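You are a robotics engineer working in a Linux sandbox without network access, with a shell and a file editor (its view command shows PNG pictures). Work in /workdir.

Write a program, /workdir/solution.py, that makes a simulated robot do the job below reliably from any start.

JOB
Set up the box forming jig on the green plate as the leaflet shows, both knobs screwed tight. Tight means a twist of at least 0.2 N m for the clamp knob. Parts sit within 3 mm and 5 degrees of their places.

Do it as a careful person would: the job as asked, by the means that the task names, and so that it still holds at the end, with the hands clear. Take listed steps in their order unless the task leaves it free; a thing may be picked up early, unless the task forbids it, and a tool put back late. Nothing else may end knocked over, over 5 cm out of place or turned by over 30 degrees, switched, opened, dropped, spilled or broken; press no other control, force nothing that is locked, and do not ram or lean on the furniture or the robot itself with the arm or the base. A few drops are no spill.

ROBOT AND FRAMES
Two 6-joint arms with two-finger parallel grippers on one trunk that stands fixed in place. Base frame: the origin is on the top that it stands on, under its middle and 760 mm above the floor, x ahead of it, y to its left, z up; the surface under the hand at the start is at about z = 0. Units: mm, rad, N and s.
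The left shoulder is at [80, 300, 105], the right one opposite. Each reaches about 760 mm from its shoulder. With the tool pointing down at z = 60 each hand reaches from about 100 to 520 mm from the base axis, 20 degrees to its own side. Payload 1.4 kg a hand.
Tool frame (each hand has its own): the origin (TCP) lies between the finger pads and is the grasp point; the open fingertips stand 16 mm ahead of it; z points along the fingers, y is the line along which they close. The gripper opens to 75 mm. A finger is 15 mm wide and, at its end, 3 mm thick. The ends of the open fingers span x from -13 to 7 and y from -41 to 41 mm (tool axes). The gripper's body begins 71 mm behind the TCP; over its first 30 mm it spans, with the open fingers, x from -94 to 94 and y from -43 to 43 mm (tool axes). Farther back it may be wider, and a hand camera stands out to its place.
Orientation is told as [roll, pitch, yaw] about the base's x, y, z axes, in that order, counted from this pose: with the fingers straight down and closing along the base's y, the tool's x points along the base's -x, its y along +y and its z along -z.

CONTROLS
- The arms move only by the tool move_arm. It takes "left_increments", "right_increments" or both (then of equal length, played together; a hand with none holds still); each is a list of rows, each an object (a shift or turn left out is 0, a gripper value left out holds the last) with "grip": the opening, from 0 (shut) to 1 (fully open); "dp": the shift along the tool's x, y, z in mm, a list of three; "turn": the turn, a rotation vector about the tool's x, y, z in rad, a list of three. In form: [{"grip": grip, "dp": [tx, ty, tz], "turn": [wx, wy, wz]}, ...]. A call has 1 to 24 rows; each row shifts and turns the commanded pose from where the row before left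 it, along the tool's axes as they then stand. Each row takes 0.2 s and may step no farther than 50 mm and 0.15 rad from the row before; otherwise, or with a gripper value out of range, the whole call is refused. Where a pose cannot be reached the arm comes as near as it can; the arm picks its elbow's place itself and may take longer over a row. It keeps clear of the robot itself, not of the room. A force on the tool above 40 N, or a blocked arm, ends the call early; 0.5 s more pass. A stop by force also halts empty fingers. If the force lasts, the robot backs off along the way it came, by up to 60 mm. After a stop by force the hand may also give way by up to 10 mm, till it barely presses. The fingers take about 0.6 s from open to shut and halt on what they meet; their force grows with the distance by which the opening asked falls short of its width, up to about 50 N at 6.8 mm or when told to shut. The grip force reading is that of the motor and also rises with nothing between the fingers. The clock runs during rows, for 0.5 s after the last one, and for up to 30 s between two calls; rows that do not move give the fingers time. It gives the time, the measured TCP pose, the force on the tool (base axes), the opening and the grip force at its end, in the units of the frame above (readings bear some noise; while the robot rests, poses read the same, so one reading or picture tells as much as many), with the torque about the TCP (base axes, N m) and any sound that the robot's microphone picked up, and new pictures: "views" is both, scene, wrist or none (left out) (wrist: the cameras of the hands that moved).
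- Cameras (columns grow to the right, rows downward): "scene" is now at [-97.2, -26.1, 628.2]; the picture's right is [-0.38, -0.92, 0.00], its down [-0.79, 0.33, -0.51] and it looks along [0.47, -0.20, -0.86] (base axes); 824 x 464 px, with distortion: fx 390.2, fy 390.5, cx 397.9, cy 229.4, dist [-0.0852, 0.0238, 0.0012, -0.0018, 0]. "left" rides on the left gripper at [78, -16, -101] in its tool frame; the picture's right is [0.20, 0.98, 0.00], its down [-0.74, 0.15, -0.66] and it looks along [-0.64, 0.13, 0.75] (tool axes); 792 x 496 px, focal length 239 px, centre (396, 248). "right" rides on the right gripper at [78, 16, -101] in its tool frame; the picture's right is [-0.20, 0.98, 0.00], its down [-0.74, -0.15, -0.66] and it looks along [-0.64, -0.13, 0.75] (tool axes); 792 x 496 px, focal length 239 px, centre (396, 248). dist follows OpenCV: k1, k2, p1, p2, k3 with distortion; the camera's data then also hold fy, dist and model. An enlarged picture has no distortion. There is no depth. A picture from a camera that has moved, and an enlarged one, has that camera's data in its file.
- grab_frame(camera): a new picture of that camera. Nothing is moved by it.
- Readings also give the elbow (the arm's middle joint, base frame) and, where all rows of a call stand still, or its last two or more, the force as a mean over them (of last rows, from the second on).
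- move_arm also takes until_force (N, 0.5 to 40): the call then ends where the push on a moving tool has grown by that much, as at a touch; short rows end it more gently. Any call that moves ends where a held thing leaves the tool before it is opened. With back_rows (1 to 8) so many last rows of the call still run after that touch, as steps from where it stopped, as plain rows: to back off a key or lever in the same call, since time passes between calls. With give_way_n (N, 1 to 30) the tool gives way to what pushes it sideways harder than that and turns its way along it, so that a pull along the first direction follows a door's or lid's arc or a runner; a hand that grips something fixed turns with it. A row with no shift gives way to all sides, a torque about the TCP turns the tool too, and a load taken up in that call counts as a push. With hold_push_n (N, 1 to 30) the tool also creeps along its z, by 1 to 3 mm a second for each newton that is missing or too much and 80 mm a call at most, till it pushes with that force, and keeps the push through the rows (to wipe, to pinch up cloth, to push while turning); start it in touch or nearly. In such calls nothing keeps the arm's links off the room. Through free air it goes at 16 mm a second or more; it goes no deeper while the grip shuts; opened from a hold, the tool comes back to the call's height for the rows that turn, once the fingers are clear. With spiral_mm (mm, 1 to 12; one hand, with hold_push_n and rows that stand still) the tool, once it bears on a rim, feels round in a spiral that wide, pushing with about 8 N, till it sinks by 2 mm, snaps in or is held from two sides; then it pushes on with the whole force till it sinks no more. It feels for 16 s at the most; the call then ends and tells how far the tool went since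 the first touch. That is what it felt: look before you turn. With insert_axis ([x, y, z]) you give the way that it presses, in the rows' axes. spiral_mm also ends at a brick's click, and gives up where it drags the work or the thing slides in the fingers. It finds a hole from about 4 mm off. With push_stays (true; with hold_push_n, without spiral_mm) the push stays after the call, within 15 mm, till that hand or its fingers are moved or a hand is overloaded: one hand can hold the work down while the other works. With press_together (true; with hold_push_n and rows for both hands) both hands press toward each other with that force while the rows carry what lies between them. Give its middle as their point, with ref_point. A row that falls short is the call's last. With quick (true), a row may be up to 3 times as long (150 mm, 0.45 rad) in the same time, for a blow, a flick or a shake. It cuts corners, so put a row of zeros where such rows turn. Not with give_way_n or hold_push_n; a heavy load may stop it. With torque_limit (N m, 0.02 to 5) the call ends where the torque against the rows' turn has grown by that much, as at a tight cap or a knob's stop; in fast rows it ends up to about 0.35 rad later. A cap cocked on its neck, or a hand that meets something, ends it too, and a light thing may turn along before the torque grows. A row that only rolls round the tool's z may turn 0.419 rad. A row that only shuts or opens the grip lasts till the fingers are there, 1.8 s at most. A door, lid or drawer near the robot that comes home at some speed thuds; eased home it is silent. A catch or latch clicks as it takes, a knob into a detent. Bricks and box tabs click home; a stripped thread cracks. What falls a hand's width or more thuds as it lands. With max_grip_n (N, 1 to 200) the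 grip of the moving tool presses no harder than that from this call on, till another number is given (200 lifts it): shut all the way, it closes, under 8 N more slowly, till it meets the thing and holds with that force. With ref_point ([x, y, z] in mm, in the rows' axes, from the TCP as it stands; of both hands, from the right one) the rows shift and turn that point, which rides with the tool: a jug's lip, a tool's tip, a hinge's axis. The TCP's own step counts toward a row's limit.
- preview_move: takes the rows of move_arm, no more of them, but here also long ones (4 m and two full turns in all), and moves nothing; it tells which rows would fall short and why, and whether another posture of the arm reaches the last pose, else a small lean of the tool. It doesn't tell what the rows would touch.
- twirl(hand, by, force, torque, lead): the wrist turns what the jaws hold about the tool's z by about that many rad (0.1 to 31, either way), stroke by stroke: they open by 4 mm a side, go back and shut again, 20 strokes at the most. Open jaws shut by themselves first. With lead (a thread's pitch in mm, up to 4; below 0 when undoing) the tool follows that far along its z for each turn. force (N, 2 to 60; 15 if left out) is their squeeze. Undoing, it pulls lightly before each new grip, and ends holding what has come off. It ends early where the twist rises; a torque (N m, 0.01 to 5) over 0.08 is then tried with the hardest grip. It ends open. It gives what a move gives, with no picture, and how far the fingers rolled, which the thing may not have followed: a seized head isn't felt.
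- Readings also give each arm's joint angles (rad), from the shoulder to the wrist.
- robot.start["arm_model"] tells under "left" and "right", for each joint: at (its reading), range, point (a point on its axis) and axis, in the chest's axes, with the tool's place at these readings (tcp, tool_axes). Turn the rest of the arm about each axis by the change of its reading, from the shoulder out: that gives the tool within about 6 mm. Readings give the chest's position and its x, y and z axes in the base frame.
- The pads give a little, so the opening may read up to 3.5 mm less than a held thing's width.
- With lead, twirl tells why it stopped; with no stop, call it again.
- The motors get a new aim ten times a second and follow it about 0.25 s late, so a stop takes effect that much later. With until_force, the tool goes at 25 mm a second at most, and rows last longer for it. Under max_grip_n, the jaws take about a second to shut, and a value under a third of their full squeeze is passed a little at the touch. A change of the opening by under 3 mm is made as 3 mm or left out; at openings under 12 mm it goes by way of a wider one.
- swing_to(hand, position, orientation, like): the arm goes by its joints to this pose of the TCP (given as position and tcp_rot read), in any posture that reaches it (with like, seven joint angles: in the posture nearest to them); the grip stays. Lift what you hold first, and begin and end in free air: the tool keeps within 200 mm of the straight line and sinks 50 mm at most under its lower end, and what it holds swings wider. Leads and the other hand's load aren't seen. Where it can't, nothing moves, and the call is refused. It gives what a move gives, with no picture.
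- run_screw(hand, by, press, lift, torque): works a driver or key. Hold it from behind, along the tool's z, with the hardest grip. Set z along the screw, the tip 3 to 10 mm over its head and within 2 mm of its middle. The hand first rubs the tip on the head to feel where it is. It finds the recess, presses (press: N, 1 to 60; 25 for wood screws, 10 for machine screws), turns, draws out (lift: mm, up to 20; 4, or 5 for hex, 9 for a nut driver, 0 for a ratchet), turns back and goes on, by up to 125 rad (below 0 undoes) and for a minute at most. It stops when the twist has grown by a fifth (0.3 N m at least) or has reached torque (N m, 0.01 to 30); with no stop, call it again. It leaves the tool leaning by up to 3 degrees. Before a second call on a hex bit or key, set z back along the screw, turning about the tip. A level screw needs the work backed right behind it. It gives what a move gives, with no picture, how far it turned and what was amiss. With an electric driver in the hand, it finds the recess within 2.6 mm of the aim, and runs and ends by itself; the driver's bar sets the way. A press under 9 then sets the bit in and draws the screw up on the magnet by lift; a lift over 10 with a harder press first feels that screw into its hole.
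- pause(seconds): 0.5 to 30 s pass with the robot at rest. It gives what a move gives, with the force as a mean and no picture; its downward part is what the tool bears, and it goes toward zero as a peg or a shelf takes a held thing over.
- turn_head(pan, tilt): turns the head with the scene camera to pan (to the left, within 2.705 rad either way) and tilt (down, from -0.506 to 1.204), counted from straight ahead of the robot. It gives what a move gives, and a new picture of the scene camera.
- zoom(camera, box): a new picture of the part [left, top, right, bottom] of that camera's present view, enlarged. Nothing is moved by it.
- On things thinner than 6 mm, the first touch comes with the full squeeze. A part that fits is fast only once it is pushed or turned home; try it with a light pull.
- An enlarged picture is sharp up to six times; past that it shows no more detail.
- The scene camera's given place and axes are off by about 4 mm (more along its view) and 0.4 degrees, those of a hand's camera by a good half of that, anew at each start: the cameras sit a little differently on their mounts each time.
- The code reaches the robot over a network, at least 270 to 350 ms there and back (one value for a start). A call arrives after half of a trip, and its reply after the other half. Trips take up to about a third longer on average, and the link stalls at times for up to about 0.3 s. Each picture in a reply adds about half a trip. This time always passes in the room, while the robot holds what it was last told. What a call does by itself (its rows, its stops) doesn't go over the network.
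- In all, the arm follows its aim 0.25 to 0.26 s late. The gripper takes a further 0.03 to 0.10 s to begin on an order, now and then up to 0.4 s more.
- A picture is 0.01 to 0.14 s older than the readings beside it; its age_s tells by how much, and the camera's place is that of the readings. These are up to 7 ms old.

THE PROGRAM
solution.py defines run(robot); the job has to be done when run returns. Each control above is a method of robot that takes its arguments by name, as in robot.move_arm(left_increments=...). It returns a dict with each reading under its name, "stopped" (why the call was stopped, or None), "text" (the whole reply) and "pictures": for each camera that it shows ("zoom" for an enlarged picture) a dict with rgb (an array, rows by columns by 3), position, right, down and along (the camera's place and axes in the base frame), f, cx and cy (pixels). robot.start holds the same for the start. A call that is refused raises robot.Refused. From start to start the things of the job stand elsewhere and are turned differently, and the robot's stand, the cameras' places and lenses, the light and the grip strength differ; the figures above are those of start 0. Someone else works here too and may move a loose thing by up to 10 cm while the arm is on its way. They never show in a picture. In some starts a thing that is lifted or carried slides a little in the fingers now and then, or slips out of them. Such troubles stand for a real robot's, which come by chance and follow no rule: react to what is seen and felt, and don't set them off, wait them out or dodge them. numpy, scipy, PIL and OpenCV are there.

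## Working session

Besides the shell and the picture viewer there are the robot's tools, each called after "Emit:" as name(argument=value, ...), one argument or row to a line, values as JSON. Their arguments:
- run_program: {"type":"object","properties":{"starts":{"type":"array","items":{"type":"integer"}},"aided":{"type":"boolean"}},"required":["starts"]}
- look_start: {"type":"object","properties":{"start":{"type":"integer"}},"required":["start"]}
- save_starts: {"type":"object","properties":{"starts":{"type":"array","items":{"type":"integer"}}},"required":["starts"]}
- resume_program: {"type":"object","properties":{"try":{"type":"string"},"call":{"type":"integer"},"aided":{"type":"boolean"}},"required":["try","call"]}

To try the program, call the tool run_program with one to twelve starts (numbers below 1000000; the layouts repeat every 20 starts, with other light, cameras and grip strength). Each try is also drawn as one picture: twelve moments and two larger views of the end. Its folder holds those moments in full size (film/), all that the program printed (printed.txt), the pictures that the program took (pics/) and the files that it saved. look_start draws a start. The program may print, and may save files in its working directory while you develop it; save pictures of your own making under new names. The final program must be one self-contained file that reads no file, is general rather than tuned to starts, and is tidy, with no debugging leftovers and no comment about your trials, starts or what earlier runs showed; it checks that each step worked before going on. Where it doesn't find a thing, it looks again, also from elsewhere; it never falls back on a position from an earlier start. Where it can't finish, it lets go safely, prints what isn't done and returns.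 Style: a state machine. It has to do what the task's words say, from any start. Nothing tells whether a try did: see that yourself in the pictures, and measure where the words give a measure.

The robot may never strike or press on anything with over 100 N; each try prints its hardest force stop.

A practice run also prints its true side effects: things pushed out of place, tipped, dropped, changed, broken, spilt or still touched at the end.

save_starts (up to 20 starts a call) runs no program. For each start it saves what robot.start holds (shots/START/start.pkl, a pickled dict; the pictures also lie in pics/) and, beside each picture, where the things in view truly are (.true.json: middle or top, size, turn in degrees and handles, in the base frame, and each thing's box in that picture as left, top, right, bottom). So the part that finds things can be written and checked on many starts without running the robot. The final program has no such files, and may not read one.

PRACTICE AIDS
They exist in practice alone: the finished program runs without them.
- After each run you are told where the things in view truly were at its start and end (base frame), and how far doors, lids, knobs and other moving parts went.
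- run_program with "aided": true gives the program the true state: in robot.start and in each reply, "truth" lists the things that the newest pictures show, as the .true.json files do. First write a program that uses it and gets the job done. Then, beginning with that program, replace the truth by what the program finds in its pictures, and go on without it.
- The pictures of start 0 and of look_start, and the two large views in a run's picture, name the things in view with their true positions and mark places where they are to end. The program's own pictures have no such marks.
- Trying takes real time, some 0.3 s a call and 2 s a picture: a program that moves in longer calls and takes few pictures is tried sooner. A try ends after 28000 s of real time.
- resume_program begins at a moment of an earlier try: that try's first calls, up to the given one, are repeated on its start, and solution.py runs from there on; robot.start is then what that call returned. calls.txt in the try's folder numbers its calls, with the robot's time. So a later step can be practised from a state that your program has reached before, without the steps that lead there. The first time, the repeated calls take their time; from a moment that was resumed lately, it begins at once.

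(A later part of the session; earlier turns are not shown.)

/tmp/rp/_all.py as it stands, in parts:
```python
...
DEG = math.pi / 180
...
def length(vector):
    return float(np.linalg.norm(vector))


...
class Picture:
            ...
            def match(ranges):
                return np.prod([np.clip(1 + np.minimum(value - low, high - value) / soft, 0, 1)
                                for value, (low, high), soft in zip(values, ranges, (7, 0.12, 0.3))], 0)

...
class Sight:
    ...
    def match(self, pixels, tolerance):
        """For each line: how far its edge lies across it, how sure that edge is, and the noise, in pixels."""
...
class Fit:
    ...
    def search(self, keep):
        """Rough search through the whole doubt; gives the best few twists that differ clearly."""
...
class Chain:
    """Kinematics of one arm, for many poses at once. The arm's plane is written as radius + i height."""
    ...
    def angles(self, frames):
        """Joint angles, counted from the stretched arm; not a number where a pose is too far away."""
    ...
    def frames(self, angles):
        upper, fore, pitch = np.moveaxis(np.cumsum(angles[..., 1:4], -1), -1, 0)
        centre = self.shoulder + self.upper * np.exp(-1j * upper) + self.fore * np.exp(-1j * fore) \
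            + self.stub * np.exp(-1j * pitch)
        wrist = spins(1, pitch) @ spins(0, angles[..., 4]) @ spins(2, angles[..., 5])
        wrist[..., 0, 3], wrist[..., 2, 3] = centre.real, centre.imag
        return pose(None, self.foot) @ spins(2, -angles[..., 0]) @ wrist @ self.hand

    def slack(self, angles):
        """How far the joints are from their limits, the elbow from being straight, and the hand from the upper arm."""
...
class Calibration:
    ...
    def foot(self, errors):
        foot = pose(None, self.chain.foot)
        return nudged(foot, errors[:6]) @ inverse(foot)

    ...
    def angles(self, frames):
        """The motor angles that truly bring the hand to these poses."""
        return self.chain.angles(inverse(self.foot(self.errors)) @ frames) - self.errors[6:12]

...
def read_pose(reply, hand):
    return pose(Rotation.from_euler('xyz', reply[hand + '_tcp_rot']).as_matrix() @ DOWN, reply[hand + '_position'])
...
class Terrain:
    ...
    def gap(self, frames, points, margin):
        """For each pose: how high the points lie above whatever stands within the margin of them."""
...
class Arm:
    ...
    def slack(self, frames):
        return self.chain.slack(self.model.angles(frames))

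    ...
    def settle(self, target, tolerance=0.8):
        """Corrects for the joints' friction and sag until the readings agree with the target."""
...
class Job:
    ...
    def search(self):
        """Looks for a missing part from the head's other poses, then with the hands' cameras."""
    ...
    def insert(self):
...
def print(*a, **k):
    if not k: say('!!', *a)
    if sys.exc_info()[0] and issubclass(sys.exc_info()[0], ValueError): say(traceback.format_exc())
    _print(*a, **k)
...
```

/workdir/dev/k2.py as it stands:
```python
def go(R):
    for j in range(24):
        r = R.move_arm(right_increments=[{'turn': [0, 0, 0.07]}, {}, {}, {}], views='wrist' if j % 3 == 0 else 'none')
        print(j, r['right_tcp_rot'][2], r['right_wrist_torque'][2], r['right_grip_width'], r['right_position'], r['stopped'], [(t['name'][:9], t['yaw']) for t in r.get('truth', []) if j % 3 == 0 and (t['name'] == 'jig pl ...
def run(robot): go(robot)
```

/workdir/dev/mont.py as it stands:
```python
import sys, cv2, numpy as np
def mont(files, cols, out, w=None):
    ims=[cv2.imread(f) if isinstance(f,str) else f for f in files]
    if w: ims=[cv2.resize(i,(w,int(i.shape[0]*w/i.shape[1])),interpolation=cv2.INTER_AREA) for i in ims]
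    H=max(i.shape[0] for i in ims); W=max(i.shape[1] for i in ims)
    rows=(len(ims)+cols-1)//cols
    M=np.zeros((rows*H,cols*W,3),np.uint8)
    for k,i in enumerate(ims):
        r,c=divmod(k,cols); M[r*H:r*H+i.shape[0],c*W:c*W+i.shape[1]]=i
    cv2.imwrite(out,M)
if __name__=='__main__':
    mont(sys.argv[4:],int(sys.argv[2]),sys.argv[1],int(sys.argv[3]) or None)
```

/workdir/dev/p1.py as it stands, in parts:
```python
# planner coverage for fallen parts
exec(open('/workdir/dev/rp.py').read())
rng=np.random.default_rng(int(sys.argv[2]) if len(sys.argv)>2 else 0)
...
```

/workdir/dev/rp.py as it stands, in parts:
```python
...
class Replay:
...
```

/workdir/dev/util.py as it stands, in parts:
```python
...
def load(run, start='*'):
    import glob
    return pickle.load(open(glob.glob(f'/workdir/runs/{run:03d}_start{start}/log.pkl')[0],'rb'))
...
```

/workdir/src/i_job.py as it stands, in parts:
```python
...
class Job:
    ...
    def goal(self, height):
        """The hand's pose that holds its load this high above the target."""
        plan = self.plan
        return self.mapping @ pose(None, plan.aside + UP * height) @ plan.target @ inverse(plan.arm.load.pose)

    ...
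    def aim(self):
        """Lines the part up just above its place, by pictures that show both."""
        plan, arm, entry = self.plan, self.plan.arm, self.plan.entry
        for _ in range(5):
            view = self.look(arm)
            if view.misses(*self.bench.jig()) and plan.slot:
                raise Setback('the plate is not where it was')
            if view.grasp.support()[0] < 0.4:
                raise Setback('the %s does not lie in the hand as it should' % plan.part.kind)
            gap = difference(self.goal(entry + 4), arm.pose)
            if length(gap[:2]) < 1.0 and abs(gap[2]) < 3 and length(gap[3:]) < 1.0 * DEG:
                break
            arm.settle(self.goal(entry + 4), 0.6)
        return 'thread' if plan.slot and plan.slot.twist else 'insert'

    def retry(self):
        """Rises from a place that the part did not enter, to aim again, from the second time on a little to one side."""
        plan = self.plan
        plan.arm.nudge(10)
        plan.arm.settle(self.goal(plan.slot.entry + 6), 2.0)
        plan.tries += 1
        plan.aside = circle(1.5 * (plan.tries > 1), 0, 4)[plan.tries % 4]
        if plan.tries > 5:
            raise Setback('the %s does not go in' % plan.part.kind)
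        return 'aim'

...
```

View /workdir/out/a.png

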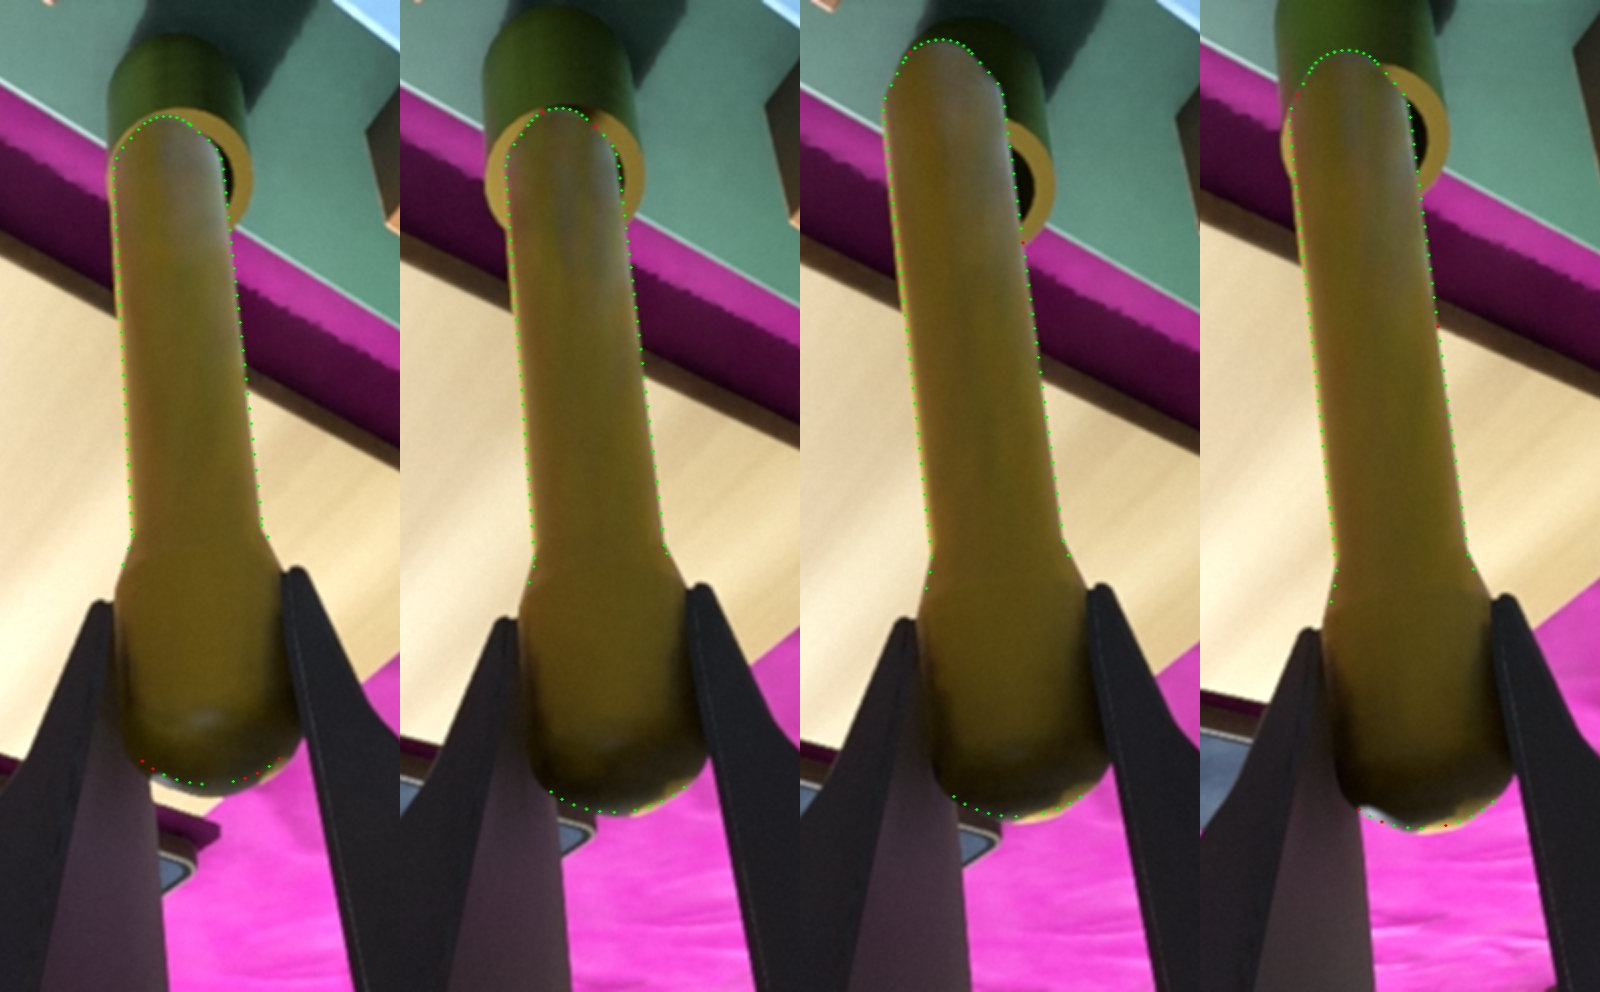

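```bash
cd /workdir; python - <<'E'
def sub(f,a,b):
    s=open(f).read(); assert s.count(a)==1,(f,a,s.count(a)); open(f,'w').write(s.replace(a,b))
sub('src/i_job.py',"""            arm.settle(self.goal(entry + 4), 0.6)
        return 'thread'""","""            arm.settle(self.goal(entry + 4), 0.6)
        if length(gap[:2]) > 5 or length(gap[3:]) > 5 * DEG:
            return 'retry'
        return 'thread'""")
sub('src/i_job.py',"self.goal(plan.slot.entry + 6), 2.0)","self.goal(plan.entry + 6), 2.0)")
E
cat dev/exp.py; python - <<'E'
import pickle
d=pickle.load(open('/workdir/runs/019_start44/prev.pkl','rb'))
print(type(d),len(d)); print(d[0] if isinstance(d,list) else list(d.items())[0])
E
grep -n "!!\|^==\|^  =\|meet" runs/021_start95/log.txt | sed -n 9,70p | cut -c1-200
```

```text
<class 'list'> 900
(array([[-1.71418500e-01, -9.85059729e-01, -1.65235514e-02,
         2.75261104e+02],
       [-9.85195117e-01,  1.71436494e-01,  3.31835739e-04,
        -3.95559852e+02],
       [ 2.50586169e-03,  1.63358049e-02, -9.99863422e-01,
         1.73752343e+01],
       [ 0.00000000e+00,  0.00000000e+00,  0.00000000e+00,
         1.00000000e+00]]), array([ 0.22759063, -1.62341215,  2.07783053, -0.4382324 , -0.00341546,
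        1.62975352]), 'every row is in reach')
77:== fence left cost 0.8 w 30 steep 14 from [345.8  79.9   6.5] to [ 217.5 -161.3    8. ] slot 0.5s
80:  = fence left cost 0.6 w 30 steep 16 from [345.2  77.9   7.7] to [ 217.5 -161.3    8. ] slot 0.8s
93:== fence right cost 13.6 w 30 steep 15 from [398.9  77.6   7.2] to [ 359.5 -162.6    8. ] slot 0.7s
96:  = fence right cost 9.0 w 30 steep 16 from [397.5  78.8   9. ] to [ 359.5 -162.6    8. ] slot 1.3s
110:== knob right cost 1.3 w 26 steep 1 from [ 209.8 -400.6    7.2] to [ 217.5 -161.3   32. ] slot 6.5s
113:  = knob right cost 1.1 w 26 steep 0 from [ 209.1 -399.7    9.5] to [ 217.5 -161.3   32. ] slot 1.0s
134:== knob right cost 34.9 w 26 steep 21 from [ 184.5 -355.9   15.2] to [ 288.6 -153.    21.7] STAGE 6.5s
137:  = knob right cost 33.0 w 26 steep 18 from [ 183.8 -353.6   15.7] to [ 288.6 -153.    21.7] STAGE 7.4s
140:   #318 move_arm {'right hand out of reach, approached as far as the arm can': "row 3 (row 3: the arm would meet the robot's bo
141:   #319 move_arm {'right hand out of reach, approached as far as the arm can': "row 1 (row 1: the arm would meet the robot's bo
142:   #320 move_arm {'right hand out of reach, approached as far as the arm can': "row 1 (row 1: the arm would meet the robot's bo
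143:   #321 move_arm {'right hand out of reach, approached as far as the arm can': "row 1 (row 1: the arm would meet the robot's bo
144:   #322 move_arm {'right hand out of reach, approached as far as the arm can': "row 1 (row 1: the arm would meet the robot's bo
145:   #323 move_arm {'right hand out of reach, approached as far as the arm can': "row 1 (row 1: the arm would meet the robot's bo
147:!! Setback in state grip: the part has left the right hand
153:== knob right cost 35.3 w 26 steep 17 from [ 180.8 -344.2   18.4] to [ 287.5 -153.7   21.7] STAGE 6.7s
156:  = knob right cost 41.6 w 26 steep 16 from [ 183.6 -347.8    8.9] to [ 287.5 -153.7   21.7] STAGE 7.3s
159:   #341 move_arm {'right hand out of reach, approached as far as the arm can': "row 1 (row 1: the arm would meet the robot's bo
160:   #342 move_arm {'right hand out of reach, approached as far as the arm can': "row 1 (row 1: the arm would meet the robot's bo
161:   #343 move_arm {'right hand out of reach, approached as far as the arm can': "row 1 (row 1: the arm would meet the robot's bo
162:   #344 move_arm {'right hand out of reach, approached as far as the arm can': "row 1 (row 1: the arm would meet the robot's bo
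163:   #345 move_arm {'right hand out of reach, approached as far as the arm can': "row 1 (row 1: the arm would meet the robot's bo
164:   #346 move_arm {'right hand out of reach, approached as far as the arm can': "row 1 (row 1: the arm would meet the robot's bo
165:!! Setback in state grip: the right hand does not reach its aim
171:== knob right cost 35.8 w 26 steep 18 from [ 180.4 -345.3   18.8] to [ 286.9 -154.9   21.7] STAGE 6.6s
174:  = knob right cost 44.1 w 26 steep 16 from [ 183.3 -348.4    9.4] to [ 286.9 -154.9   21.7] STAGE 7.2s
177:   #362 move_arm {'right hand out of reach, approached as far as the arm can': "row 1 (row 1: the arm would meet the robot's bo
178:   #363 move_arm {'right hand out of reach, approached as far as the arm can': "row 1 (row 1: the arm would meet the robot's bo
179:   #364 move_arm {'right hand out of reach, approached as far as the arm can': "row 1 (row 1: the arm would meet the robot's bo
180:   #365 move_arm {'right hand out of reach, approached as far as the arm can': "row 1 (row 1: the arm would meet the robot's bo
181:   #366 move_arm {'right hand out of reach, approached as far as the arm can': "row 1 (row 1: the arm would meet the robot's bo
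182:   #367 move_arm {'right hand out of reach, approached as far as the arm can': "row 1 (row 1: the arm would meet the robot's bo
183:!! Setback in state grip: the right hand does not reach its aim
189:== knob right cost 35.7 w 26 steep 17 from [ 180.5 -346.1   18.8] to [ 286.7 -155.8   21.7] STAGE 5.8s
192:  = knob right cost 46.5 w 26 steep 16 from [ 183.4 -349.5    9.2] to [ 286.7 -155.8   21.7] STAGE 6.3s
195:   #384 move_arm {'right hand out of reach, approached as far as the arm can': "row 1 (row 1: the arm would meet the robot's bo
196:   #385 move_arm {'right hand out of reach, approached as far as the arm can': "row 1 (row 1: the arm would meet the robot's bo
197:   #386 move_arm {'right hand out of reach, approached as far as the arm can': "row 1 (row 1: the arm would meet the robot's bo
198:   #387 move_arm {'right hand out of reach, approached as far as the arm can': "row 1 (row 1: the arm would meet the robot's bo
199:   #388 move_arm {'right hand out of reach, approached as far as the arm can': "row 1 (row 1: the arm would meet the robot's bo
200:   #389 move_arm {'right hand out of reach, approached as far as the arm can': "row 1 (row 1: the arm would meet the robot's bo
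201:!! Setback in state grip: the right hand does not reach its aim
207:== knob right cost 35.3 w 26 steep 18 from [ 180.8 -346.9   18.6] to [ 286.7 -156.4   21.7] STAGE 6.3s
210:  = knob right cost 50.1 w 26 steep 16 from [ 183.6 -349.7    9. ] to [ 286.7 -156.4   21.7] STAGE 6.9s
213:   #408 move_arm {'right hand out of reach, approached as far as the arm can': "row 2 (row 2: the arm would meet the robot's bo
214:   #409 move_arm {'right hand out of reach, approached as far as the arm can': "row 1 (row 1: the arm would meet the robot's bo
215:   #410 move_arm {'right hand out of reach, approached as far as the arm can': "row 1 (row 1: the arm would meet the robot's bo
216:   #411 move_arm {'right hand out of reach, approached as far as the arm can': "row 1 (row 1: the arm would meet the robot's bo
217:   #412 move_arm {'right hand out of reach, approached as far as the arm can': "row 1 (row 1: the arm would meet the robot's bo
218:   #413 move_arm {'right hand out of reach, approached as far as the arm can': "row 1 (row 1: the arm would meet the robot's bo
219:!! Setback in state grip: the right hand does not reach its aim
225:== knob right cost 35.7 w 26 steep 18 from [ 180.8 -347.3   19. ] to [ 286.7 -157.    21.7] STAGE 5.4s
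228:  = knob right cost 35.9 w 26 steep 24 from [ 182.7 -350.6   13.8] to [ 286.7 -157.    21.7] STAGE 6.9s
231:   #429 move_arm {'right hand out of reach, approached as far as the arm can': "row 1 (row 1: the arm would meet the robot's bo
232:   #430 move_arm {'right hand out of reach, approached as far as the arm can': "row 1 (row 1: the arm would meet the robot's bo
233:   #431 move_arm {'right hand out of reach, approached as far as the arm can': "row 1 (row 1: the arm would meet the robot's bo
234:   #432 move_arm {'right hand out of reach, approached as far as the arm can': "row 1 (row 1: the arm would meet the robot's bo
235:   #433 move_arm {'right hand out of reach, approached as far as the arm can': "row 1 (row 1: the arm would meet the robot's bo
236:   #434 move_arm {'right hand out of reach, approached as far as the arm can': "row 1 (row 1: the arm would meet the robot's bo
237:!! Setback in state grip: the right hand does not reach its aim
243:== knob right cost 36.5 w 26 steep 30 from [ 180.8 -347.3   19.8] to [ 287.1 -158.1   26.5] STAGE 6.1s
246:  = knob right cost 35.3 w 26 steep 31 from [ 182.6 -349.4   20.8] to [ 287.1 -158.1   26.5] STAGE 6.9scat: dev/exp.py: No such file or directory
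```

```bash
cd /workdir; sed -n 134,150p runs/021_start95/log.txt | cut -c1-230 | grep -v move_arm; grep -n "!!\|^==\|^  =\|  v[0-9].*focus" runs/021_start95/log.txt | awk -F: '$1>243 && $1<345' | cut -c1-210; python - <<'E'
import json,glob
for f in sorted(glob.glob('/workdir/shots/15/pics/*scene*.true.json')):
    t=json.load(open(f))
    for x in (t if isinstance(t,list) else t.get('things',t)):
        if 'knob' in json.dumps(x) or 'tray' in json.dumps(x) or 'board' in json.dumps(x): print(x)
E
ls dev; python - <<'E'
import sys,cv2
sys.path.insert(0,'/workdir/dev')
from mont import mont
import glob,re
d='/workdir/runs/021_start95/'
ns=[int(m.group(1)) for l in open(d+'log.txt').readlines()[133:160] for m in [re.match(r'  v(\d+)',l)] if m]
print(ns)
ims=[cv2.resize(cv2.imread(d+'v%03d%s.jpg'%(n,z)),None,fx=.47,fy=.47,interpolation=cv2.INTER_AREA) for n in ns[:4] for z in ('','z')]
mont(ims,2,'/workdir/out/a.png')
E
```

```text
== knob right cost 34.9 w 26 steep 21 from [ 184.5 -355.9   15.2] to [ 288.6 -153.    21.7] STAGE 6.5s
#309 t=606 approach
  v313 0.8s plate 0.77/160 C [-1.3 -0.2  0.1  0.1  0.3 -0.1] focus 0.62/180 at [ 183.8 -353.6   15.7] tilt 90.0 
  = knob right cost 33.0 w 26 steep 18 from [ 183.8 -353.6   15.7] to [ 288.6 -153.    21.7] STAGE 7.4s
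#313 t=618 grip
  v316 0.8s plate 0.77/156 C [-0.7  0.1  0.1  0.   0.2  0.1] focus 0.62/180 at [ 184.  -353.3   15.1] tilt 90.0 
!! Setback in state grip: the part has left the right hand
#325 t=641 recover
#327 t=644 survey
  s332 9.6s plate [ 287.4 -162.7   -0. ] -90.4 | former [ 303. -405.    5.] t0 q0.66 | stick [ 211. -457.    6.] t0 q0.60 | knob [ 181. -344.   18.] t90 q0.46 
245:  v445 0.7s plate 0.80/136 C [-0.6  1.8  0.4  0.1  0.3 -0.2] focus 0.62/133 at [ 182.6 -349.4   20.8] tilt 90.0 
246:  = knob right cost 35.3 w 26 steep 31 from [ 182.6 -349.4   20.8] to [ 287.1 -158.1   26.5] STAGE 6.9s
248:  v448 0.7s plate 0.81/143 C [-0.6  1.4  0.4  0.2  0.2 -0.3] focus 0.64/131 at [ 182.7 -349.6   20.7] tilt 90.0 
249:!! Setback in state grip: the right hand does not reach its aim
255:== knob right cost 35.9 w 26 steep 19 from [ 180.6 -348.5   19. ] to [ 286.3 -158.4   21.7] STAGE 6.1s
257:  v466 0.7s plate 0.82/127 C [ 0.1  2.5 -0.2  0.2  0.1 -0.3] focus 0.59/180 at [ 183.  -351.2   11.6] tilt 90.0 
258:  = knob right cost 38.5 w 26 steep 22 from [ 183.  -351.2   11.6] to [ 286.3 -158.4   21.7] STAGE 7.0s
260:  v469 0.7s plate 0.79/135 C [ 0.1  2.3 -0.3  0.3  0.  -0.2] focus 0.64/167 at [ 183.1 -351.2   12.8] tilt 90.0 
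267:!! Setback in state grip: the right hand does not reach its aim
273:== knob right cost 40.0 w 26 steep 31 from [ 182.  -349.3   17.9] to [ 287.2 -158.9   26.5] STAGE 6.1s
275:  v487 0.8s plate 0.78/139 C [-0.5  2.3  0.2  0.1  0.3 -0.2] focus 0.64/128 at [ 182.8 -350.7   20.3] tilt 90.0 
276:  = knob right cost 35.3 w 26 steep 30 from [ 182.8 -350.7   20.3] to [ 287.2 -158.9   26.5] STAGE 7.6s
278:  v490 0.7s plate 0.78/85 C [-0.3  2.3  0.1  0.1  0.2  0.1] focus 0.61/130 at [ 182.8 -349.9   20.7] tilt 90.0 
286:  v515 0.6s plate 0.84/280 C [ 0.5  2.6  0.3  0.  -0.  -0.6] focus 0.56/178 at [ 286.5 -154.4   22.7] tilt 90.0 seat [-0.7  4.   1.   0.2 -8.3  3.4] LOW knob:0.36/75
288:== knob right cost 20.1 w 26 steep 31 from [ 286.5 -154.4   22.7] to [ 284.1 -120.6   10. ] STAGE 6.5s
290:  v520 0.6s plate 0.84/288 C [ 0.4  3.1 -0.6  0.2 -0.1 -0.4] focus 0.64/119 at [ 287.2 -153.3   24.6] tilt 90.0 
291:  = knob right cost 19.3 w 26 steep 30 from [ 287.2 -153.3   24.6] to [ 284.1 -120.6   10. ] STAGE 7.3s
293:  v524 0.6s plate 0.84/275 C [ 0.1  2.8 -0.5  0.1 -0.1 -0.3] focus 0.63/135 at [ 285.7 -153.4   25.4] tilt 90.0 
301:  v545 0.6s plate 0.76/357 C [ 0.7  2.2  0.5 -0.  -0.2 -0.1] focus 0.70/173 at [ 289.5 -126.6    7. ] tilt 0.0 seat [ 2.2 -4.2 -1.  -0.  -0.   4.9] 
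303:== knob right cost 0.1 w 26 steep 0 from [ 289.5 -126.6    7. ] to [ 358.2 -167.4   32. ] slot 0.3s
305:  v549 0.6s plate 0.75/407 C [ 1.9  1.5 -0.2 -0.1 -0.1 -0.4] focus 0.77/139 at [ 286.3 -124.8    8.9] tilt 0.0 
306:  = knob right cost 0.0 w 26 steep 0 from [ 286.3 -124.8    8.9] to [ 358.2 -167.4   32. ] slot 1.1s
308:  v552 0.6s plate 0.75/395 C [ 1.1  2.7 -0.2 -0.  -0.  -0.3] focus 0.76/141 at [ 285.9 -124.4    9.6] tilt 0.0 
316:  v578 0.5s plate 0.84/289 C [ 1.5  2.9  0.6  0.1 -0.1 -0.3] focus 0.76/143 at [ 357.7 -167.4   39. ] tilt 0.0 seat [-0.6  0.   1.5 -0.   0.  -0.6] 
319:  v582 0.5s plate 0.85/281 C [ 1.4  3.5  0.2  0.2 -0.1 -0.3] focus 0.63/144 at [ 358.  -167.5   39. ] tilt 0.0 
320:  v607 0.6s plate 0.85/203 C [ 1.1  3.4  0.2  0.2  0.  -0.3] focus 0.62/149 at [ 358.1 -167.5   36.9] tilt 0.0 
321:  v628 0.6s plate 0.85/204 C [ 0.8  3.4  0.4  0.2 -0.  -0.2] focus 0.62/148 at [ 358.1 -167.4   35.3] tilt 0.0 
322:  v649 0.6s plate 0.85/212 C [ 0.9  3.   0.5  0.2  0.  -0.2] focus 0.62/146 at [ 358.1 -167.4   33.6] tilt 0.0 
324:  v659 0.5s plate 0.85/232 C [ 0.9  3.1  0.3  0.1 -0.  -0.3] focus 0.62/146 at [ 358.1 -167.3   33.1] tilt 0.0 
327:== former right cost 0.0 w 20 steep 2 from [ 308.5 -410.1    5.2] to [ 287.2 -167.4    8. ] slot 0.2s
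329:  v672 0.5s plate 0.80/57 C [ 0.2  1.7  0.1  0.1  0.  -0.1] focus 0.81/119 at [ 305.5 -410.2    7.8] tilt 0.3 
330:  = former right cost 0.0 w 20 steep 0 from [ 305.5 -410.2    7.8] to [ 287.2 -167.4    8. ] slot 0.8s
332:  v674 0.4s plate 0.80/51 C [-0.2  1.9  0.1  0.1  0.  -0.1] focus 0.82/119 at [ 305.3 -410.2    7.7] tilt 0.7 
341:  v696 0.5s plate 0.80/10 C [ 0.5  2.7 -0.2  0.2 -0.  -0.2] focus 0.82/122 at [ 287.6 -167.3    6.4] tilt 0.5 seat [ 0.4  0.1 -1.6  0.  -0.5 -0.2] LOW knob:0.38/74
343:== stick right cost 0.7 w 21 steep 15 from [ 210.  -457.9   10. ] to [ 287.2 -291.     8. ] slot 0.3s
base.py
cams.pkl
col.py
dev.py
e1.py
e2.py
e3.py
e4.py
e5.py
exp1.py
exp2.py
exp3.py
exp4.py
exp5.py
exp6.py
explib.py
f1.py
f2.py
f3.py
f4.py
f5.py
geo.py
k1.py
k2.py
logw.py
m.py
mont.py
old_arm.py
p1.py
par5.pkl
rp.py
t1.py
t2.py
t3.py
t4.py
t5.py
t6.py
t7.py
t8.py
util.py
[313, 316, 336, 339]
```

View /workdir/out/a.png

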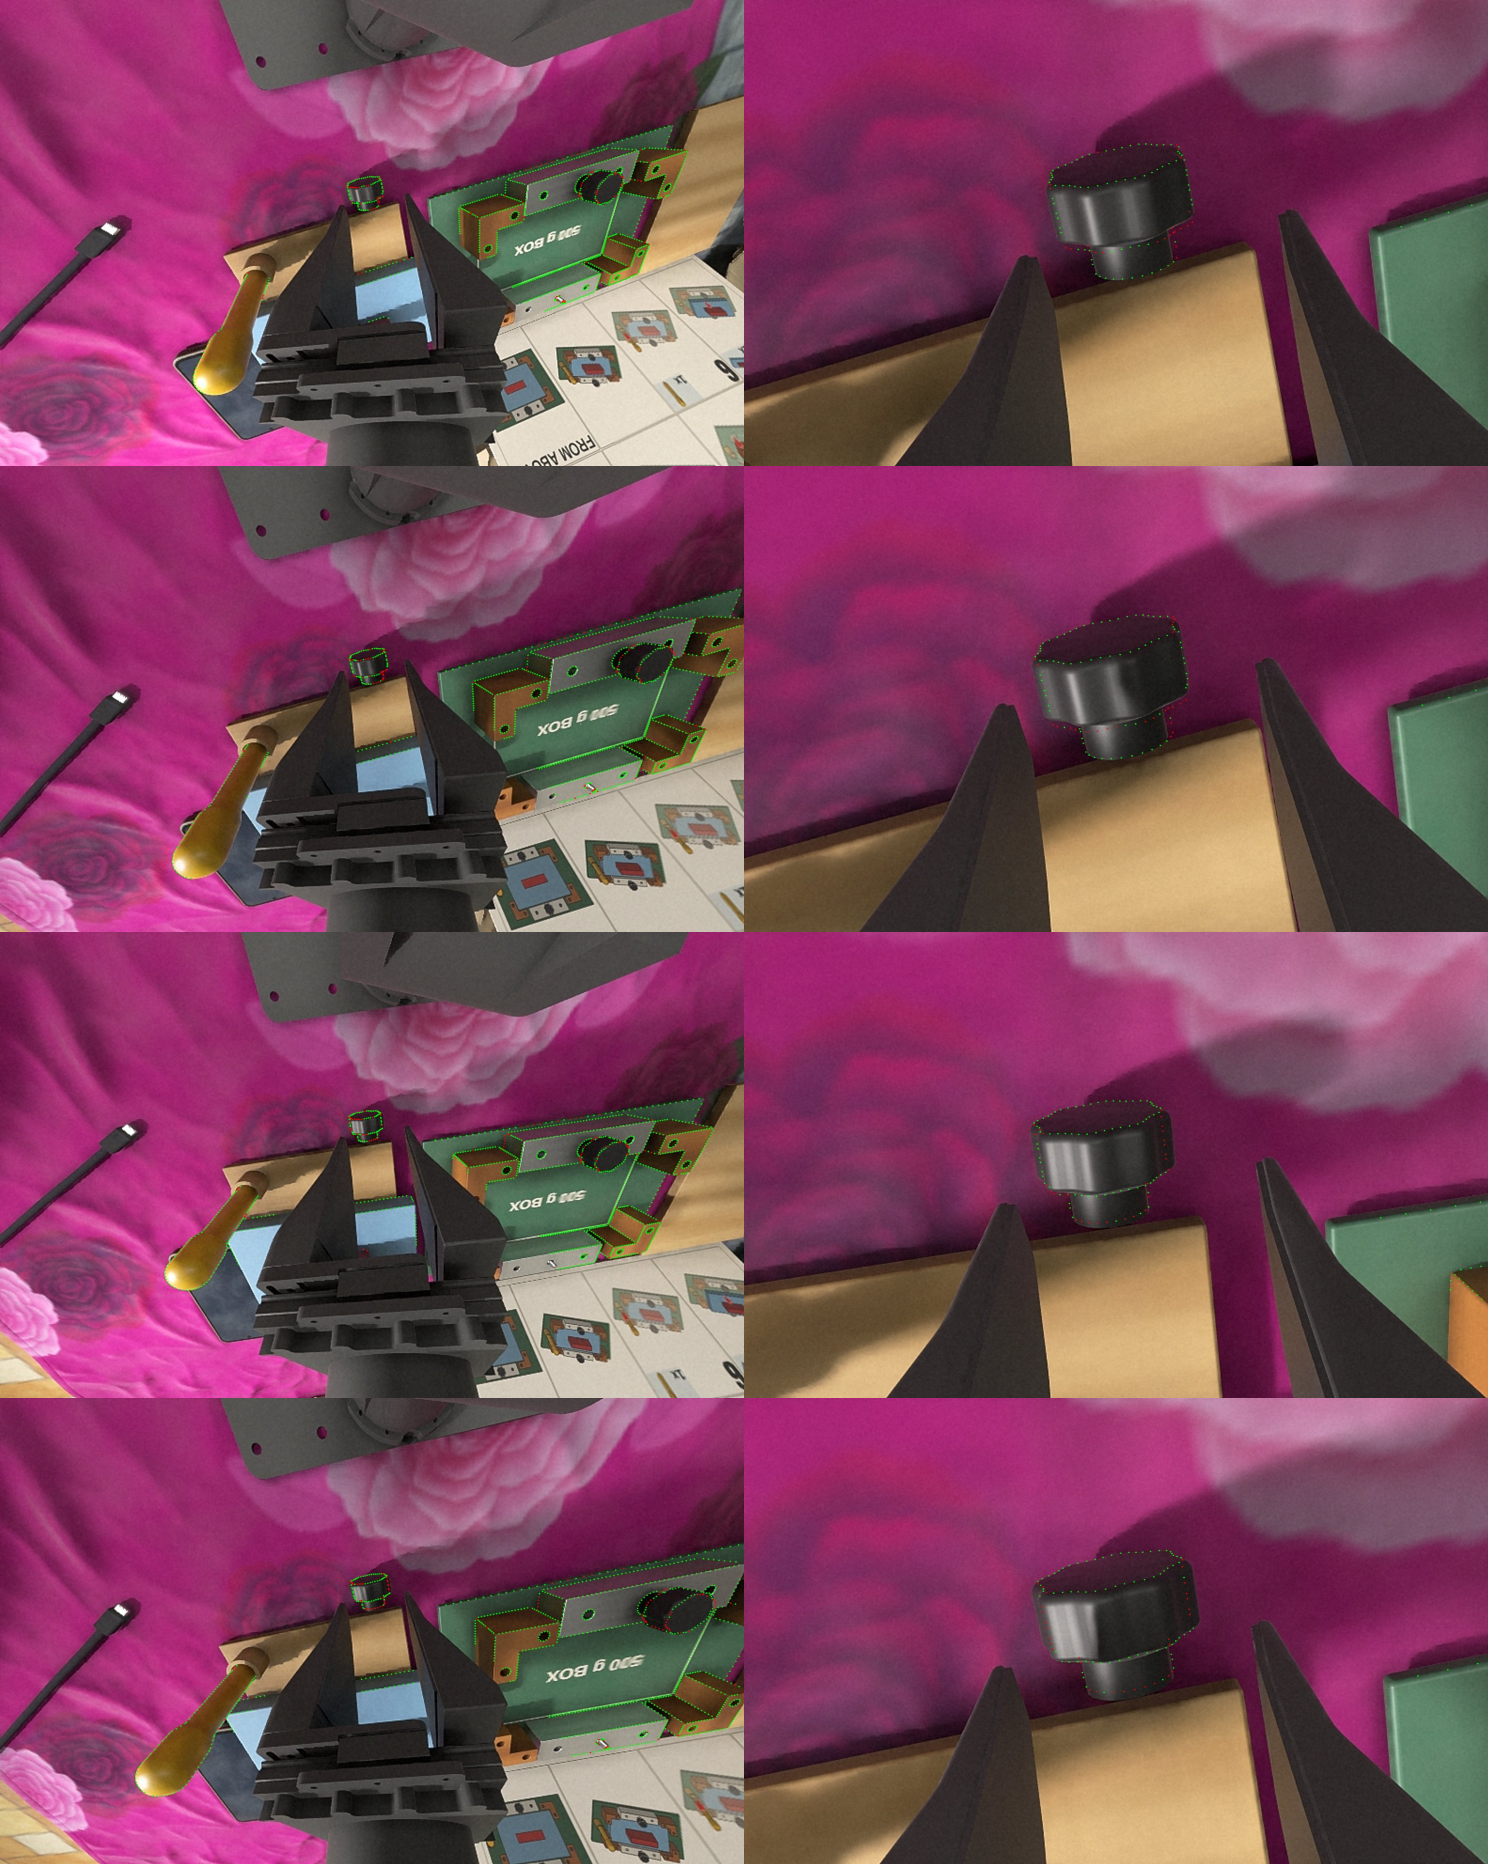

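```bash
cd /workdir; cat dev/exp6.py; cat > /tmp/c1.py <<'E'
exec(open('/workdir/dev/rp.py').read())
import collections
R=Replay('021_start95'); ch=Chain(R.start,'right')
d=pickle.load(open('/workdir/runs/019_start44/prev.pkl','rb'))
print(collections.Counter(re.sub(r'[\d.]+','#',x[2])[:110] for x in d))
A=np.array([x[1] for x in d]); ok=np.array(['every row' in x[2] for x in d]); s=ch.slack(A)
print('ok',ok.sum(),'slack of refused: top',np.sort(s[~ok])[::-1][:15].round(2)*100,'ok with slack<.04',(s[ok]<.04).sum())
F=ch.frames(A); r=np.hypot(F[:,0,3]-ch.foot[0],F[:,1,3]-ch.foot[1]); print(np.percentile(r,[0,10,50,90,100]),ch.foot,ch.shoulder,ch.upper,ch.fore,ch.stub, ch.low,ch.high)
for run in ('021_start95','020_start75'):
  R=Replay(run); last=None
  for n,(name,k,r) in R.R.items():
    odd=[v for q,v in r.items() if 'out of reach' in q]
    if odd and last!=n-1:
        T=read_pose(r,'right'); a=ch.angles(T); print(n,T[:3,3],'rot',np.array(r['right_tcp_rot'])/DEG,'ang',a/DEG,'slack %.2f'%ch.slack(a),str(odd[0])[:150])
    if odd: last=n
E
python /tmp/c1.py
```

```text
def experiment(job):
    R = job.robot; arm = job.arms[1]; rng = np.random.default_rng(0); out = []
    arm.shift(hand_down(290, -300, 110))
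    here = arm.chain.frames(arm.angles)
    while len(out) < 900:
        r, b, z = rng.uniform(70, 330), rng.uniform(-1.2, 1.7), rng.uniform(10, 190)
        lean, d = rng.uniform(0, 1.0), rng.uniform(-np.pi, np.pi)
        T = flat(*arm.chain.foot, b) @ pose(rotation([lean * np.cos(d), lean * np.sin(d), 0]), [r, 0, z]) @ hand_down(0, 0, 0, rng.uniform(-2.2, 2.2))
        a = arm.chain.angles(T)
        if arm.chain.slack(a) < 0.04: continue
        mid = arm.chain.frames((a + arm.angles) / 2); rows = []
        for p, q in ((here, mid), (mid, T)):
            m = inverse(p) @ q; rows.append({'dp': m[:3, 3].tolist(), 'turn': rotation_vector(m[:3, :3]).tolist()})
        try: t = R.r.preview_move(right_increments=rows)['text']
        except R.Refused as e: t = 'REFUSED ' + str(e)
        out.append((T, a, t))
    pickle.dump(out, open('prev.pkl', 'wb'))
Counter({'every row is in reach': 705, "right hand would fall short: row # (row #: the arm would meet the robot's body; short by # mm and # rad; no cl": 187, "right hand would fall short: row #, # (row #: the arm would meet the robot's body; short by # mm and # rad; no": 5, "right hand would fall short: row # (row #: the arm would meet the robot's body; short by # mm and # rad; anoth": 3})
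ok 705 slack of refused: top [80. 80. 78. 77. 71. 68. 68. 62. 59. 54. 53. 49. 47. 47. 42.] ok with slack<.04 13
[ 70.5 103.8 214.1 306.2 330. ] [  60.2 -300.     0. ] (20.00023604171993+105.1j) 264.0379410126676 252.2192834582795 (0.036904205370803744-74.02910831200131j) [-3.  -3.1 -0.2 -2.9 -1.5 -2.1] [2.6 0.5 2.8 0.2 1.5 2.1]
318 [ 172.7 -354.2   32. ] rot [ 7.7 15.  -0.1] ang [ 21.2 -92.1 120.  -11.2   1.9  20.7] slack 0.17 row 3 (row 3: the arm would meet the robot's body; short by 4.0 mm and 0.0 rad)
341 [ 178.4 -346.5   42.8] rot [ 1.2 14.4 -1.5] ang [ 14.5 -95.  119.3  -9.9  -2.   13. ] slack 0.09 row 1 (row 1: the arm would meet the robot's body; short by 5.0 mm and 0.0 rad)
362 [ 177.4 -345.5   45. ] rot [ 0.6 14.8 -1.9] ang [ 13.9 -95.2 119.   -9.2  -2.4  12. ] slack 0.08 row 1 (row 1: the arm would meet the robot's body; short by 7.0 mm and 0.0 rad)
384 [ 178.7 -347.    42.8] rot [ 1.1 14.5 -1.5] ang [ 14.5 -94.9 119.1  -9.9  -2.2  13. ] slack 0.10 row 1 (row 1: the arm would meet the robot's body; short by 4.0 mm and 0.0 rad)
408 [ 179.  -347.8   40.2] rot [ 1.3 14.4 -1.7] ang [ 14.9 -94.5 119.4 -10.6  -2.   13.2] slack 0.10 row 2 (row 2: the arm would meet the robot's body; short by 13.0 mm and 0.0 rad)
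429 [ 167.1 -355.5   48.8] rot [16.6  1.5 -2.3] ang [  34.4 -103.1  122.2   -8.8   13.2   33.5] slack 0.18 row 1 (row 1: the arm would meet the robot's body; short by 7.0 mm and 0.017 rad)
471 [ 167.9 -354.9   47.3] rot [16.6  1.  -1.9] ang [  34.2 -103.2  122.5   -9.4   13.4   33.7] slack 0.17 row 1 (row 1: the arm would meet the robot's body; short by 6.0 mm and 0.0 rad)
436 [ 172.6 -354.6   30.3] rot [ 8.  14.9 -0.5] ang [ 21.7 -91.8 120.2 -11.7   2.2  20.9] slack 0.17 row 3 (row 3: the arm would meet the robot's body; short by 5.0 mm and 0.0 rad)
548 [ 171.5 -354.1   30.5] rot [ 8.3 14.8  1.9] ang [ 21.  -92.2 120.5 -11.5   2.   22.5] slack 0.18 row 3 (row 3: the arm would meet the robot's body; short by 5.0 mm and 0.0 rad)
```

```bash
cd /workdir; cat > /tmp/c2.py <<'E'
exec(open('/workdir/dev/rp.py').read())
R=Replay('021_start95'); ch=Chain(R.start,'right')
d=pickle.load(open('/workdir/runs/019_start44/prev.pkl','rb'))
A=np.array([x[1] for x in d]); ok=np.array(['every row' in x[2] for x in d]); s=ch.slack(A); F=ch.frames(A)
for i in np.argsort(-np.where(ok,-9,s))[:45]:
    if s[i]<0.04: break
    G=ch.frames(A[i]*[0,1,1,1,1,1])
    print('%.2f'%s[i],F[i,:3,3].round(),'inplane',(G[:3,3]-ch.foot).round(),'z',(G[:3,2]*100).round(),'x',(G[:3,0]*100).round(),(A[i]/DEG).round(),d[i][2][29:38],re.search(r'short by [\d.]+',d[i][2]).group(0))
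print((s[~ok]>0.04).sum())
E
python /tmp/c2.py
```

```text
0.80 [69. -1. 24.] inplane [297. -29.  24.] z [ 32.   3. -95.] x [-59. -78. -23.] [-94. -90. 116. -44.   2.  51.] row 2 (ro short by 69.0
0.80 [118.  -6. 128.] inplane [ 275. -119.  128.] z [ 32. -59. -74.] x [-88. -47.  -0.] [-102.  -98.  108.  -34.  -36.   36.] row 2 (ro short by 20.0
0.78 [109.  18. 131.] inplane [ 293. -133.  131.] z [ 38. -69. -62.] x [-90. -42.  -9.] [-106.  -97.  112.  -47.  -44.   36.] row 2 (ro short by 20.0
0.77 [ 59. -25.  48.] inplane [266.  69.  48.] z [ 18.  33. -93.] x [-95.  32.  -7.] [-76. -88. 109. -32.  19. -19.] row 2 (ro short by 34.0
0.71 [ 26.   7. 110.] inplane [308. -19. 110.] z [ 68.   3. -73.] x [-60. -55. -58.] [-100. -112.  121.  -52.    2.   34.] row 2 (ro short by 64.0
0.68 [95. 26. 63.] inplane [ 291. -150.   63.] z [  6. -72. -69.] x [-26. -68.  69.] [-111.  -77.  112.  -40.  -46.   79.] row 2 (ro short by 97.0
0.68 [116. -76.  20.] inplane [ 199. -116.   20.] z [ -7. -53. -85.] x [-61. -65.  46.] [-106.  -85.  122.  -33.  -32.   50.] row 2 (ro short by 39.0
0.62 [ 66. -75.  33.] inplane [224. -20.  33.] z [   3.    2. -100.] x [-83. -56.  -4.] [-94. -90. 112. -24.   1.  34.] row 2 (ro short by 30.0
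0.59 [ 34. -88.  49.] inplane [ 189. -101.   49.] z [ -7. -43. -90.] x [-63. -68.  37.] [-125.  -93.  119.  -22.  -25.   49.] row 2 (ro short by 85.0
0.54 [78.  4. 25.] inplane [282. 116.  25.] z [-15.  69. -71.] x [-97.   3.  24.] [-64. -61.  92. -19.  43.  -2.] row 2 (ro short by 16.0
0.53 [54. 26. 11.] inplane [323.  43.  11.] z [  -7.    2. -100.] x [-44.  90.   5.] [-83. -66.  89. -19.   1. -63.] row 2 (ro short by 60.0
0.49 [119.  22.  25.] inplane [324. -45.  25.] z [  -7.   -3. -100.] x [-41. -91.   6.] [-88. -67.  87. -16.  -2.  66.] row 2 (ro short by 35.0
0.47 [ 60. -17.  20.] inplane [283.  18.  20.] z [-12.  14. -98.] x [-99. -12.  11.] [-86. -67.  90. -15.   8.   8.] row 2 (ro short by 43.0
0.47 [ 172. -135.   36.] inplane [ 148. -134.   36.] z [-26. -76. -60.] x [-78. -19.  59.] [-98. -76. 123. -23. -49.  18.] row 2 (ro short by 19.0
0.42 [ 98. -35. 189.] inplane [ 241. -118.  189.] z [ 25. -55. -80.] x [-77. -61.  17.] [-108. -103.   98.  -12.  -33.   47.] row 2 (ro short by 6.0
0.39 [  48. -143.   36.] inplane [153. -37.  36.] z [   4.   -2. -100.] x [-67. -75.  -1.] [-108. -109.  127.  -20.   -1.   49.] row 2 (ro short by 42.0
0.38 [  76. -127.   21.] inplane [169. -39.  21.] z [-38. -26. -89.] x [-92.   9.  37.] [-98. -74. 108. -10. -15.  -5.] row 2 (ro short by 38.0
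0.33 [ 26. -29.  59.] inplane [268.  56.  59.] z [-17.   8. -98.] x [ -4. 100.   8.] [-85. -80.  96.  -7.   4. -87.] row 2 (ro short by 56.0
0.31 [  57. -179.   23.] inplane [114. -39.  23.] z [-41.   0. -91.] x [-39. -91.  17.] [-110.  -91.  123.   -8.    0.   65.] row 2 (ro short by 77.0
0.31 [ 125. -406.   33.] inplane [105.  67.  33.] z [-34.  27. -90.] x [-74.  51.  43.] [ 92. -93. 125. -12.  16. -32.] row 2 (ro short by 21.0
0.31 [ 139. -200.   43.] inplane [127.  -8.  43.] z [-11.  11. -99.] x [-80. -60.   2.] [ -55. -106.  124.  -12.    6.   38.] row 2 (ro short by 5.0
0.31 [49. 11. 13.] inplane [ 278. -139.   13.] z [-42. -64. -65.] x [ 14. -75.  65.] [-119.  -52.   90.   -6.  -39.   77.] row 2 (ro short by 143.0
0.30 [  62. -182.   36.] inplane [118.  -3.  36.] z [-25.  20. -95.] x [-56. -83.  -3.] [ -91. -101.  124.   -8.   12.   58.] row 2 (ro short by 75.0
0.29 [ 119. -105.   26.] inplane [ 172. -109.   26.] z [ 24. -75. -62.] x [-62.  37. -69.] [-106. -115.  142.  -49.  -49.  -34.] row 2 (ro short by 59.0
0.29 [ 59. -53.  39.] inplane [246.  15.  39.] z [-28. -12. -95.] x [-59.  81.   7.] [-87. -71.  92.  -5.  -7. -54.] row 2 (ro short by 25.0
0.28 [  85. -134.   26.] inplane [149. -77.  26.] z [-18. -21. -96.] x [ -4. -97.  22.] [-109. -101.  128.  -17.  -12.   86.] row 2 (ro short by 34.0
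0.26 [  39. -106.   99.] inplane [ 135. -142.   99.] z [-36. -75. -56.] x [-45. -39.  81.] [-143.  -84.  120.   -3.  -49.   36.] row 2 (ro short by 116.0
0.24 [  68. -148.   49.] inplane [138.  65.  49.] z [-51.  28. -81.] x [-70.  42.  58.] [-62. -76. 110.  -2.  17. -25.] row 2 (ro short by 6.0
0.24 [ 117. -165.   17.] inplane [146. -13.  17.] z [  1.  16. -99.] x [-40. -90. -15.] [ -72. -111.  132.  -21.    9.   67.] row 2 (ro short by 21.0
0.22 [  53. -123.   56.] inplane [177.  -1.  56.] z [-34.  20. -92.] x [-62. -79.   5.] [-93. -83. 105.  -1.  12.  54.] row 2 (ro short by 11.0
0.21 [ 158. -122.   20.] inplane [ 148. -139.   20.] z [ 12. -83. -55.] x [-99.  -3. -16.] [-104. -100.  144.  -56.  -56.    4.] row 2 (ro short by 43.0
0.21 [69. 22. 61.] inplane [319.  42.  61.] z [   6.   -0. -100.] x [27. 96.  1.] [ -81.  -83.   99.  -19.   -0. -105.] row 2 (ro short by 8.0
0.19 [  53. -209.   28.] inplane [91. -6. 28.] z [-65.  20. -73.] x [-44. -89.  15.] [-99. -78. 118.   1.  11.  65.] row 2 (ro short by 91.0
0.18 [ 132. -419.   41.] inplane [138.   6.  41.] z [ 21. -13. -97.] x [-74.  63. -24.] [  61. -124.  133.  -21.   -7.  -39.] row 2 (ro short by 4.0
0.18 [  49. -118.  118.] inplane [174. -55. 118.] z [-12. -41. -90.] x [-95.  30.  -1.] [-111.  -95.  101.    2.  -24.  -19.] row 2 (ro short by 26.0
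0.17 [  70. -187.   34.] inplane [110. -27.  34.] z [-64. -24. -73.] x [-76.  30.  57.] [-99. -70. 112.  -0. -14. -18.] row 2 (ro short by 20.0
0.17 [ 117. -197.   59.] inplane [106.  51.  59.] z [-52.  11. -84.] x [-52.  74.  42.] [-36. -87. 116.   2.   6. -48.] row 2 (ro short by 4.0
0.16 [  66. -161.   31.] inplane [119. -73.  31.] z [-29. -63. -72.] x [  3.  74. -67.] [-119. -101.  129.   -6.  -39. -106.] row 2 (ro short by 37.0
0.14 [ 232. -324.   53.] inplane [ 135. -109.   53.] z [ 28. -59. -76.] x [-95. -26. -15.] [ -31. -127.  141.  -34.  -36.   19.] row 2 (ro short by 26.0
0.13 [ 147. -396.   49.] inplane [121. -48.  49.] z [-11. -21. -97.] x [-94. -30.  17.] [  26. -105.  125.  -13.  -12.   18.] row 2 (ro short by 27.0
0.13 [ 45. -61.  83.] inplane [239. -14.  83.] z [-27. -26. -93.] x [-74.  67.   2.] [-97. -74.  86.   4. -15. -44.] row 2 (ro short by 26.0
0.13 [ 176. -436.   68.] inplane [ 124. -128.   68.] z [ 21. -72. -66.] x [-98. -18. -11.] [   4. -125.  141.  -33.  -46.   16.] row 2 (ro short by 63.0
0.12 [  67. -159.   15.] inplane [135. -40.  15.] z [ 17.  -6. -98.] x [-74. -67.  -9.] [-103. -121.  138.  -28.   -3.   43.] row 2 (ro short by 66.0
0.12 [ 149. -272.   48.] inplane [ 67. -64.  48.] z [-64. -20. -74.] x [-43. -70.  56.] [-61. -84. 124.  -0. -12.  46.] row 2 (ro short by 8.0
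0.12 [ 133. -301.   51.] inplane [ 65. -33.  51.] z [-56.  -5. -83.] x [-68. -55.  49.] [-26. -90. 124.   0.  -3.  34.] row 2 (ro short by 16.0
65
```

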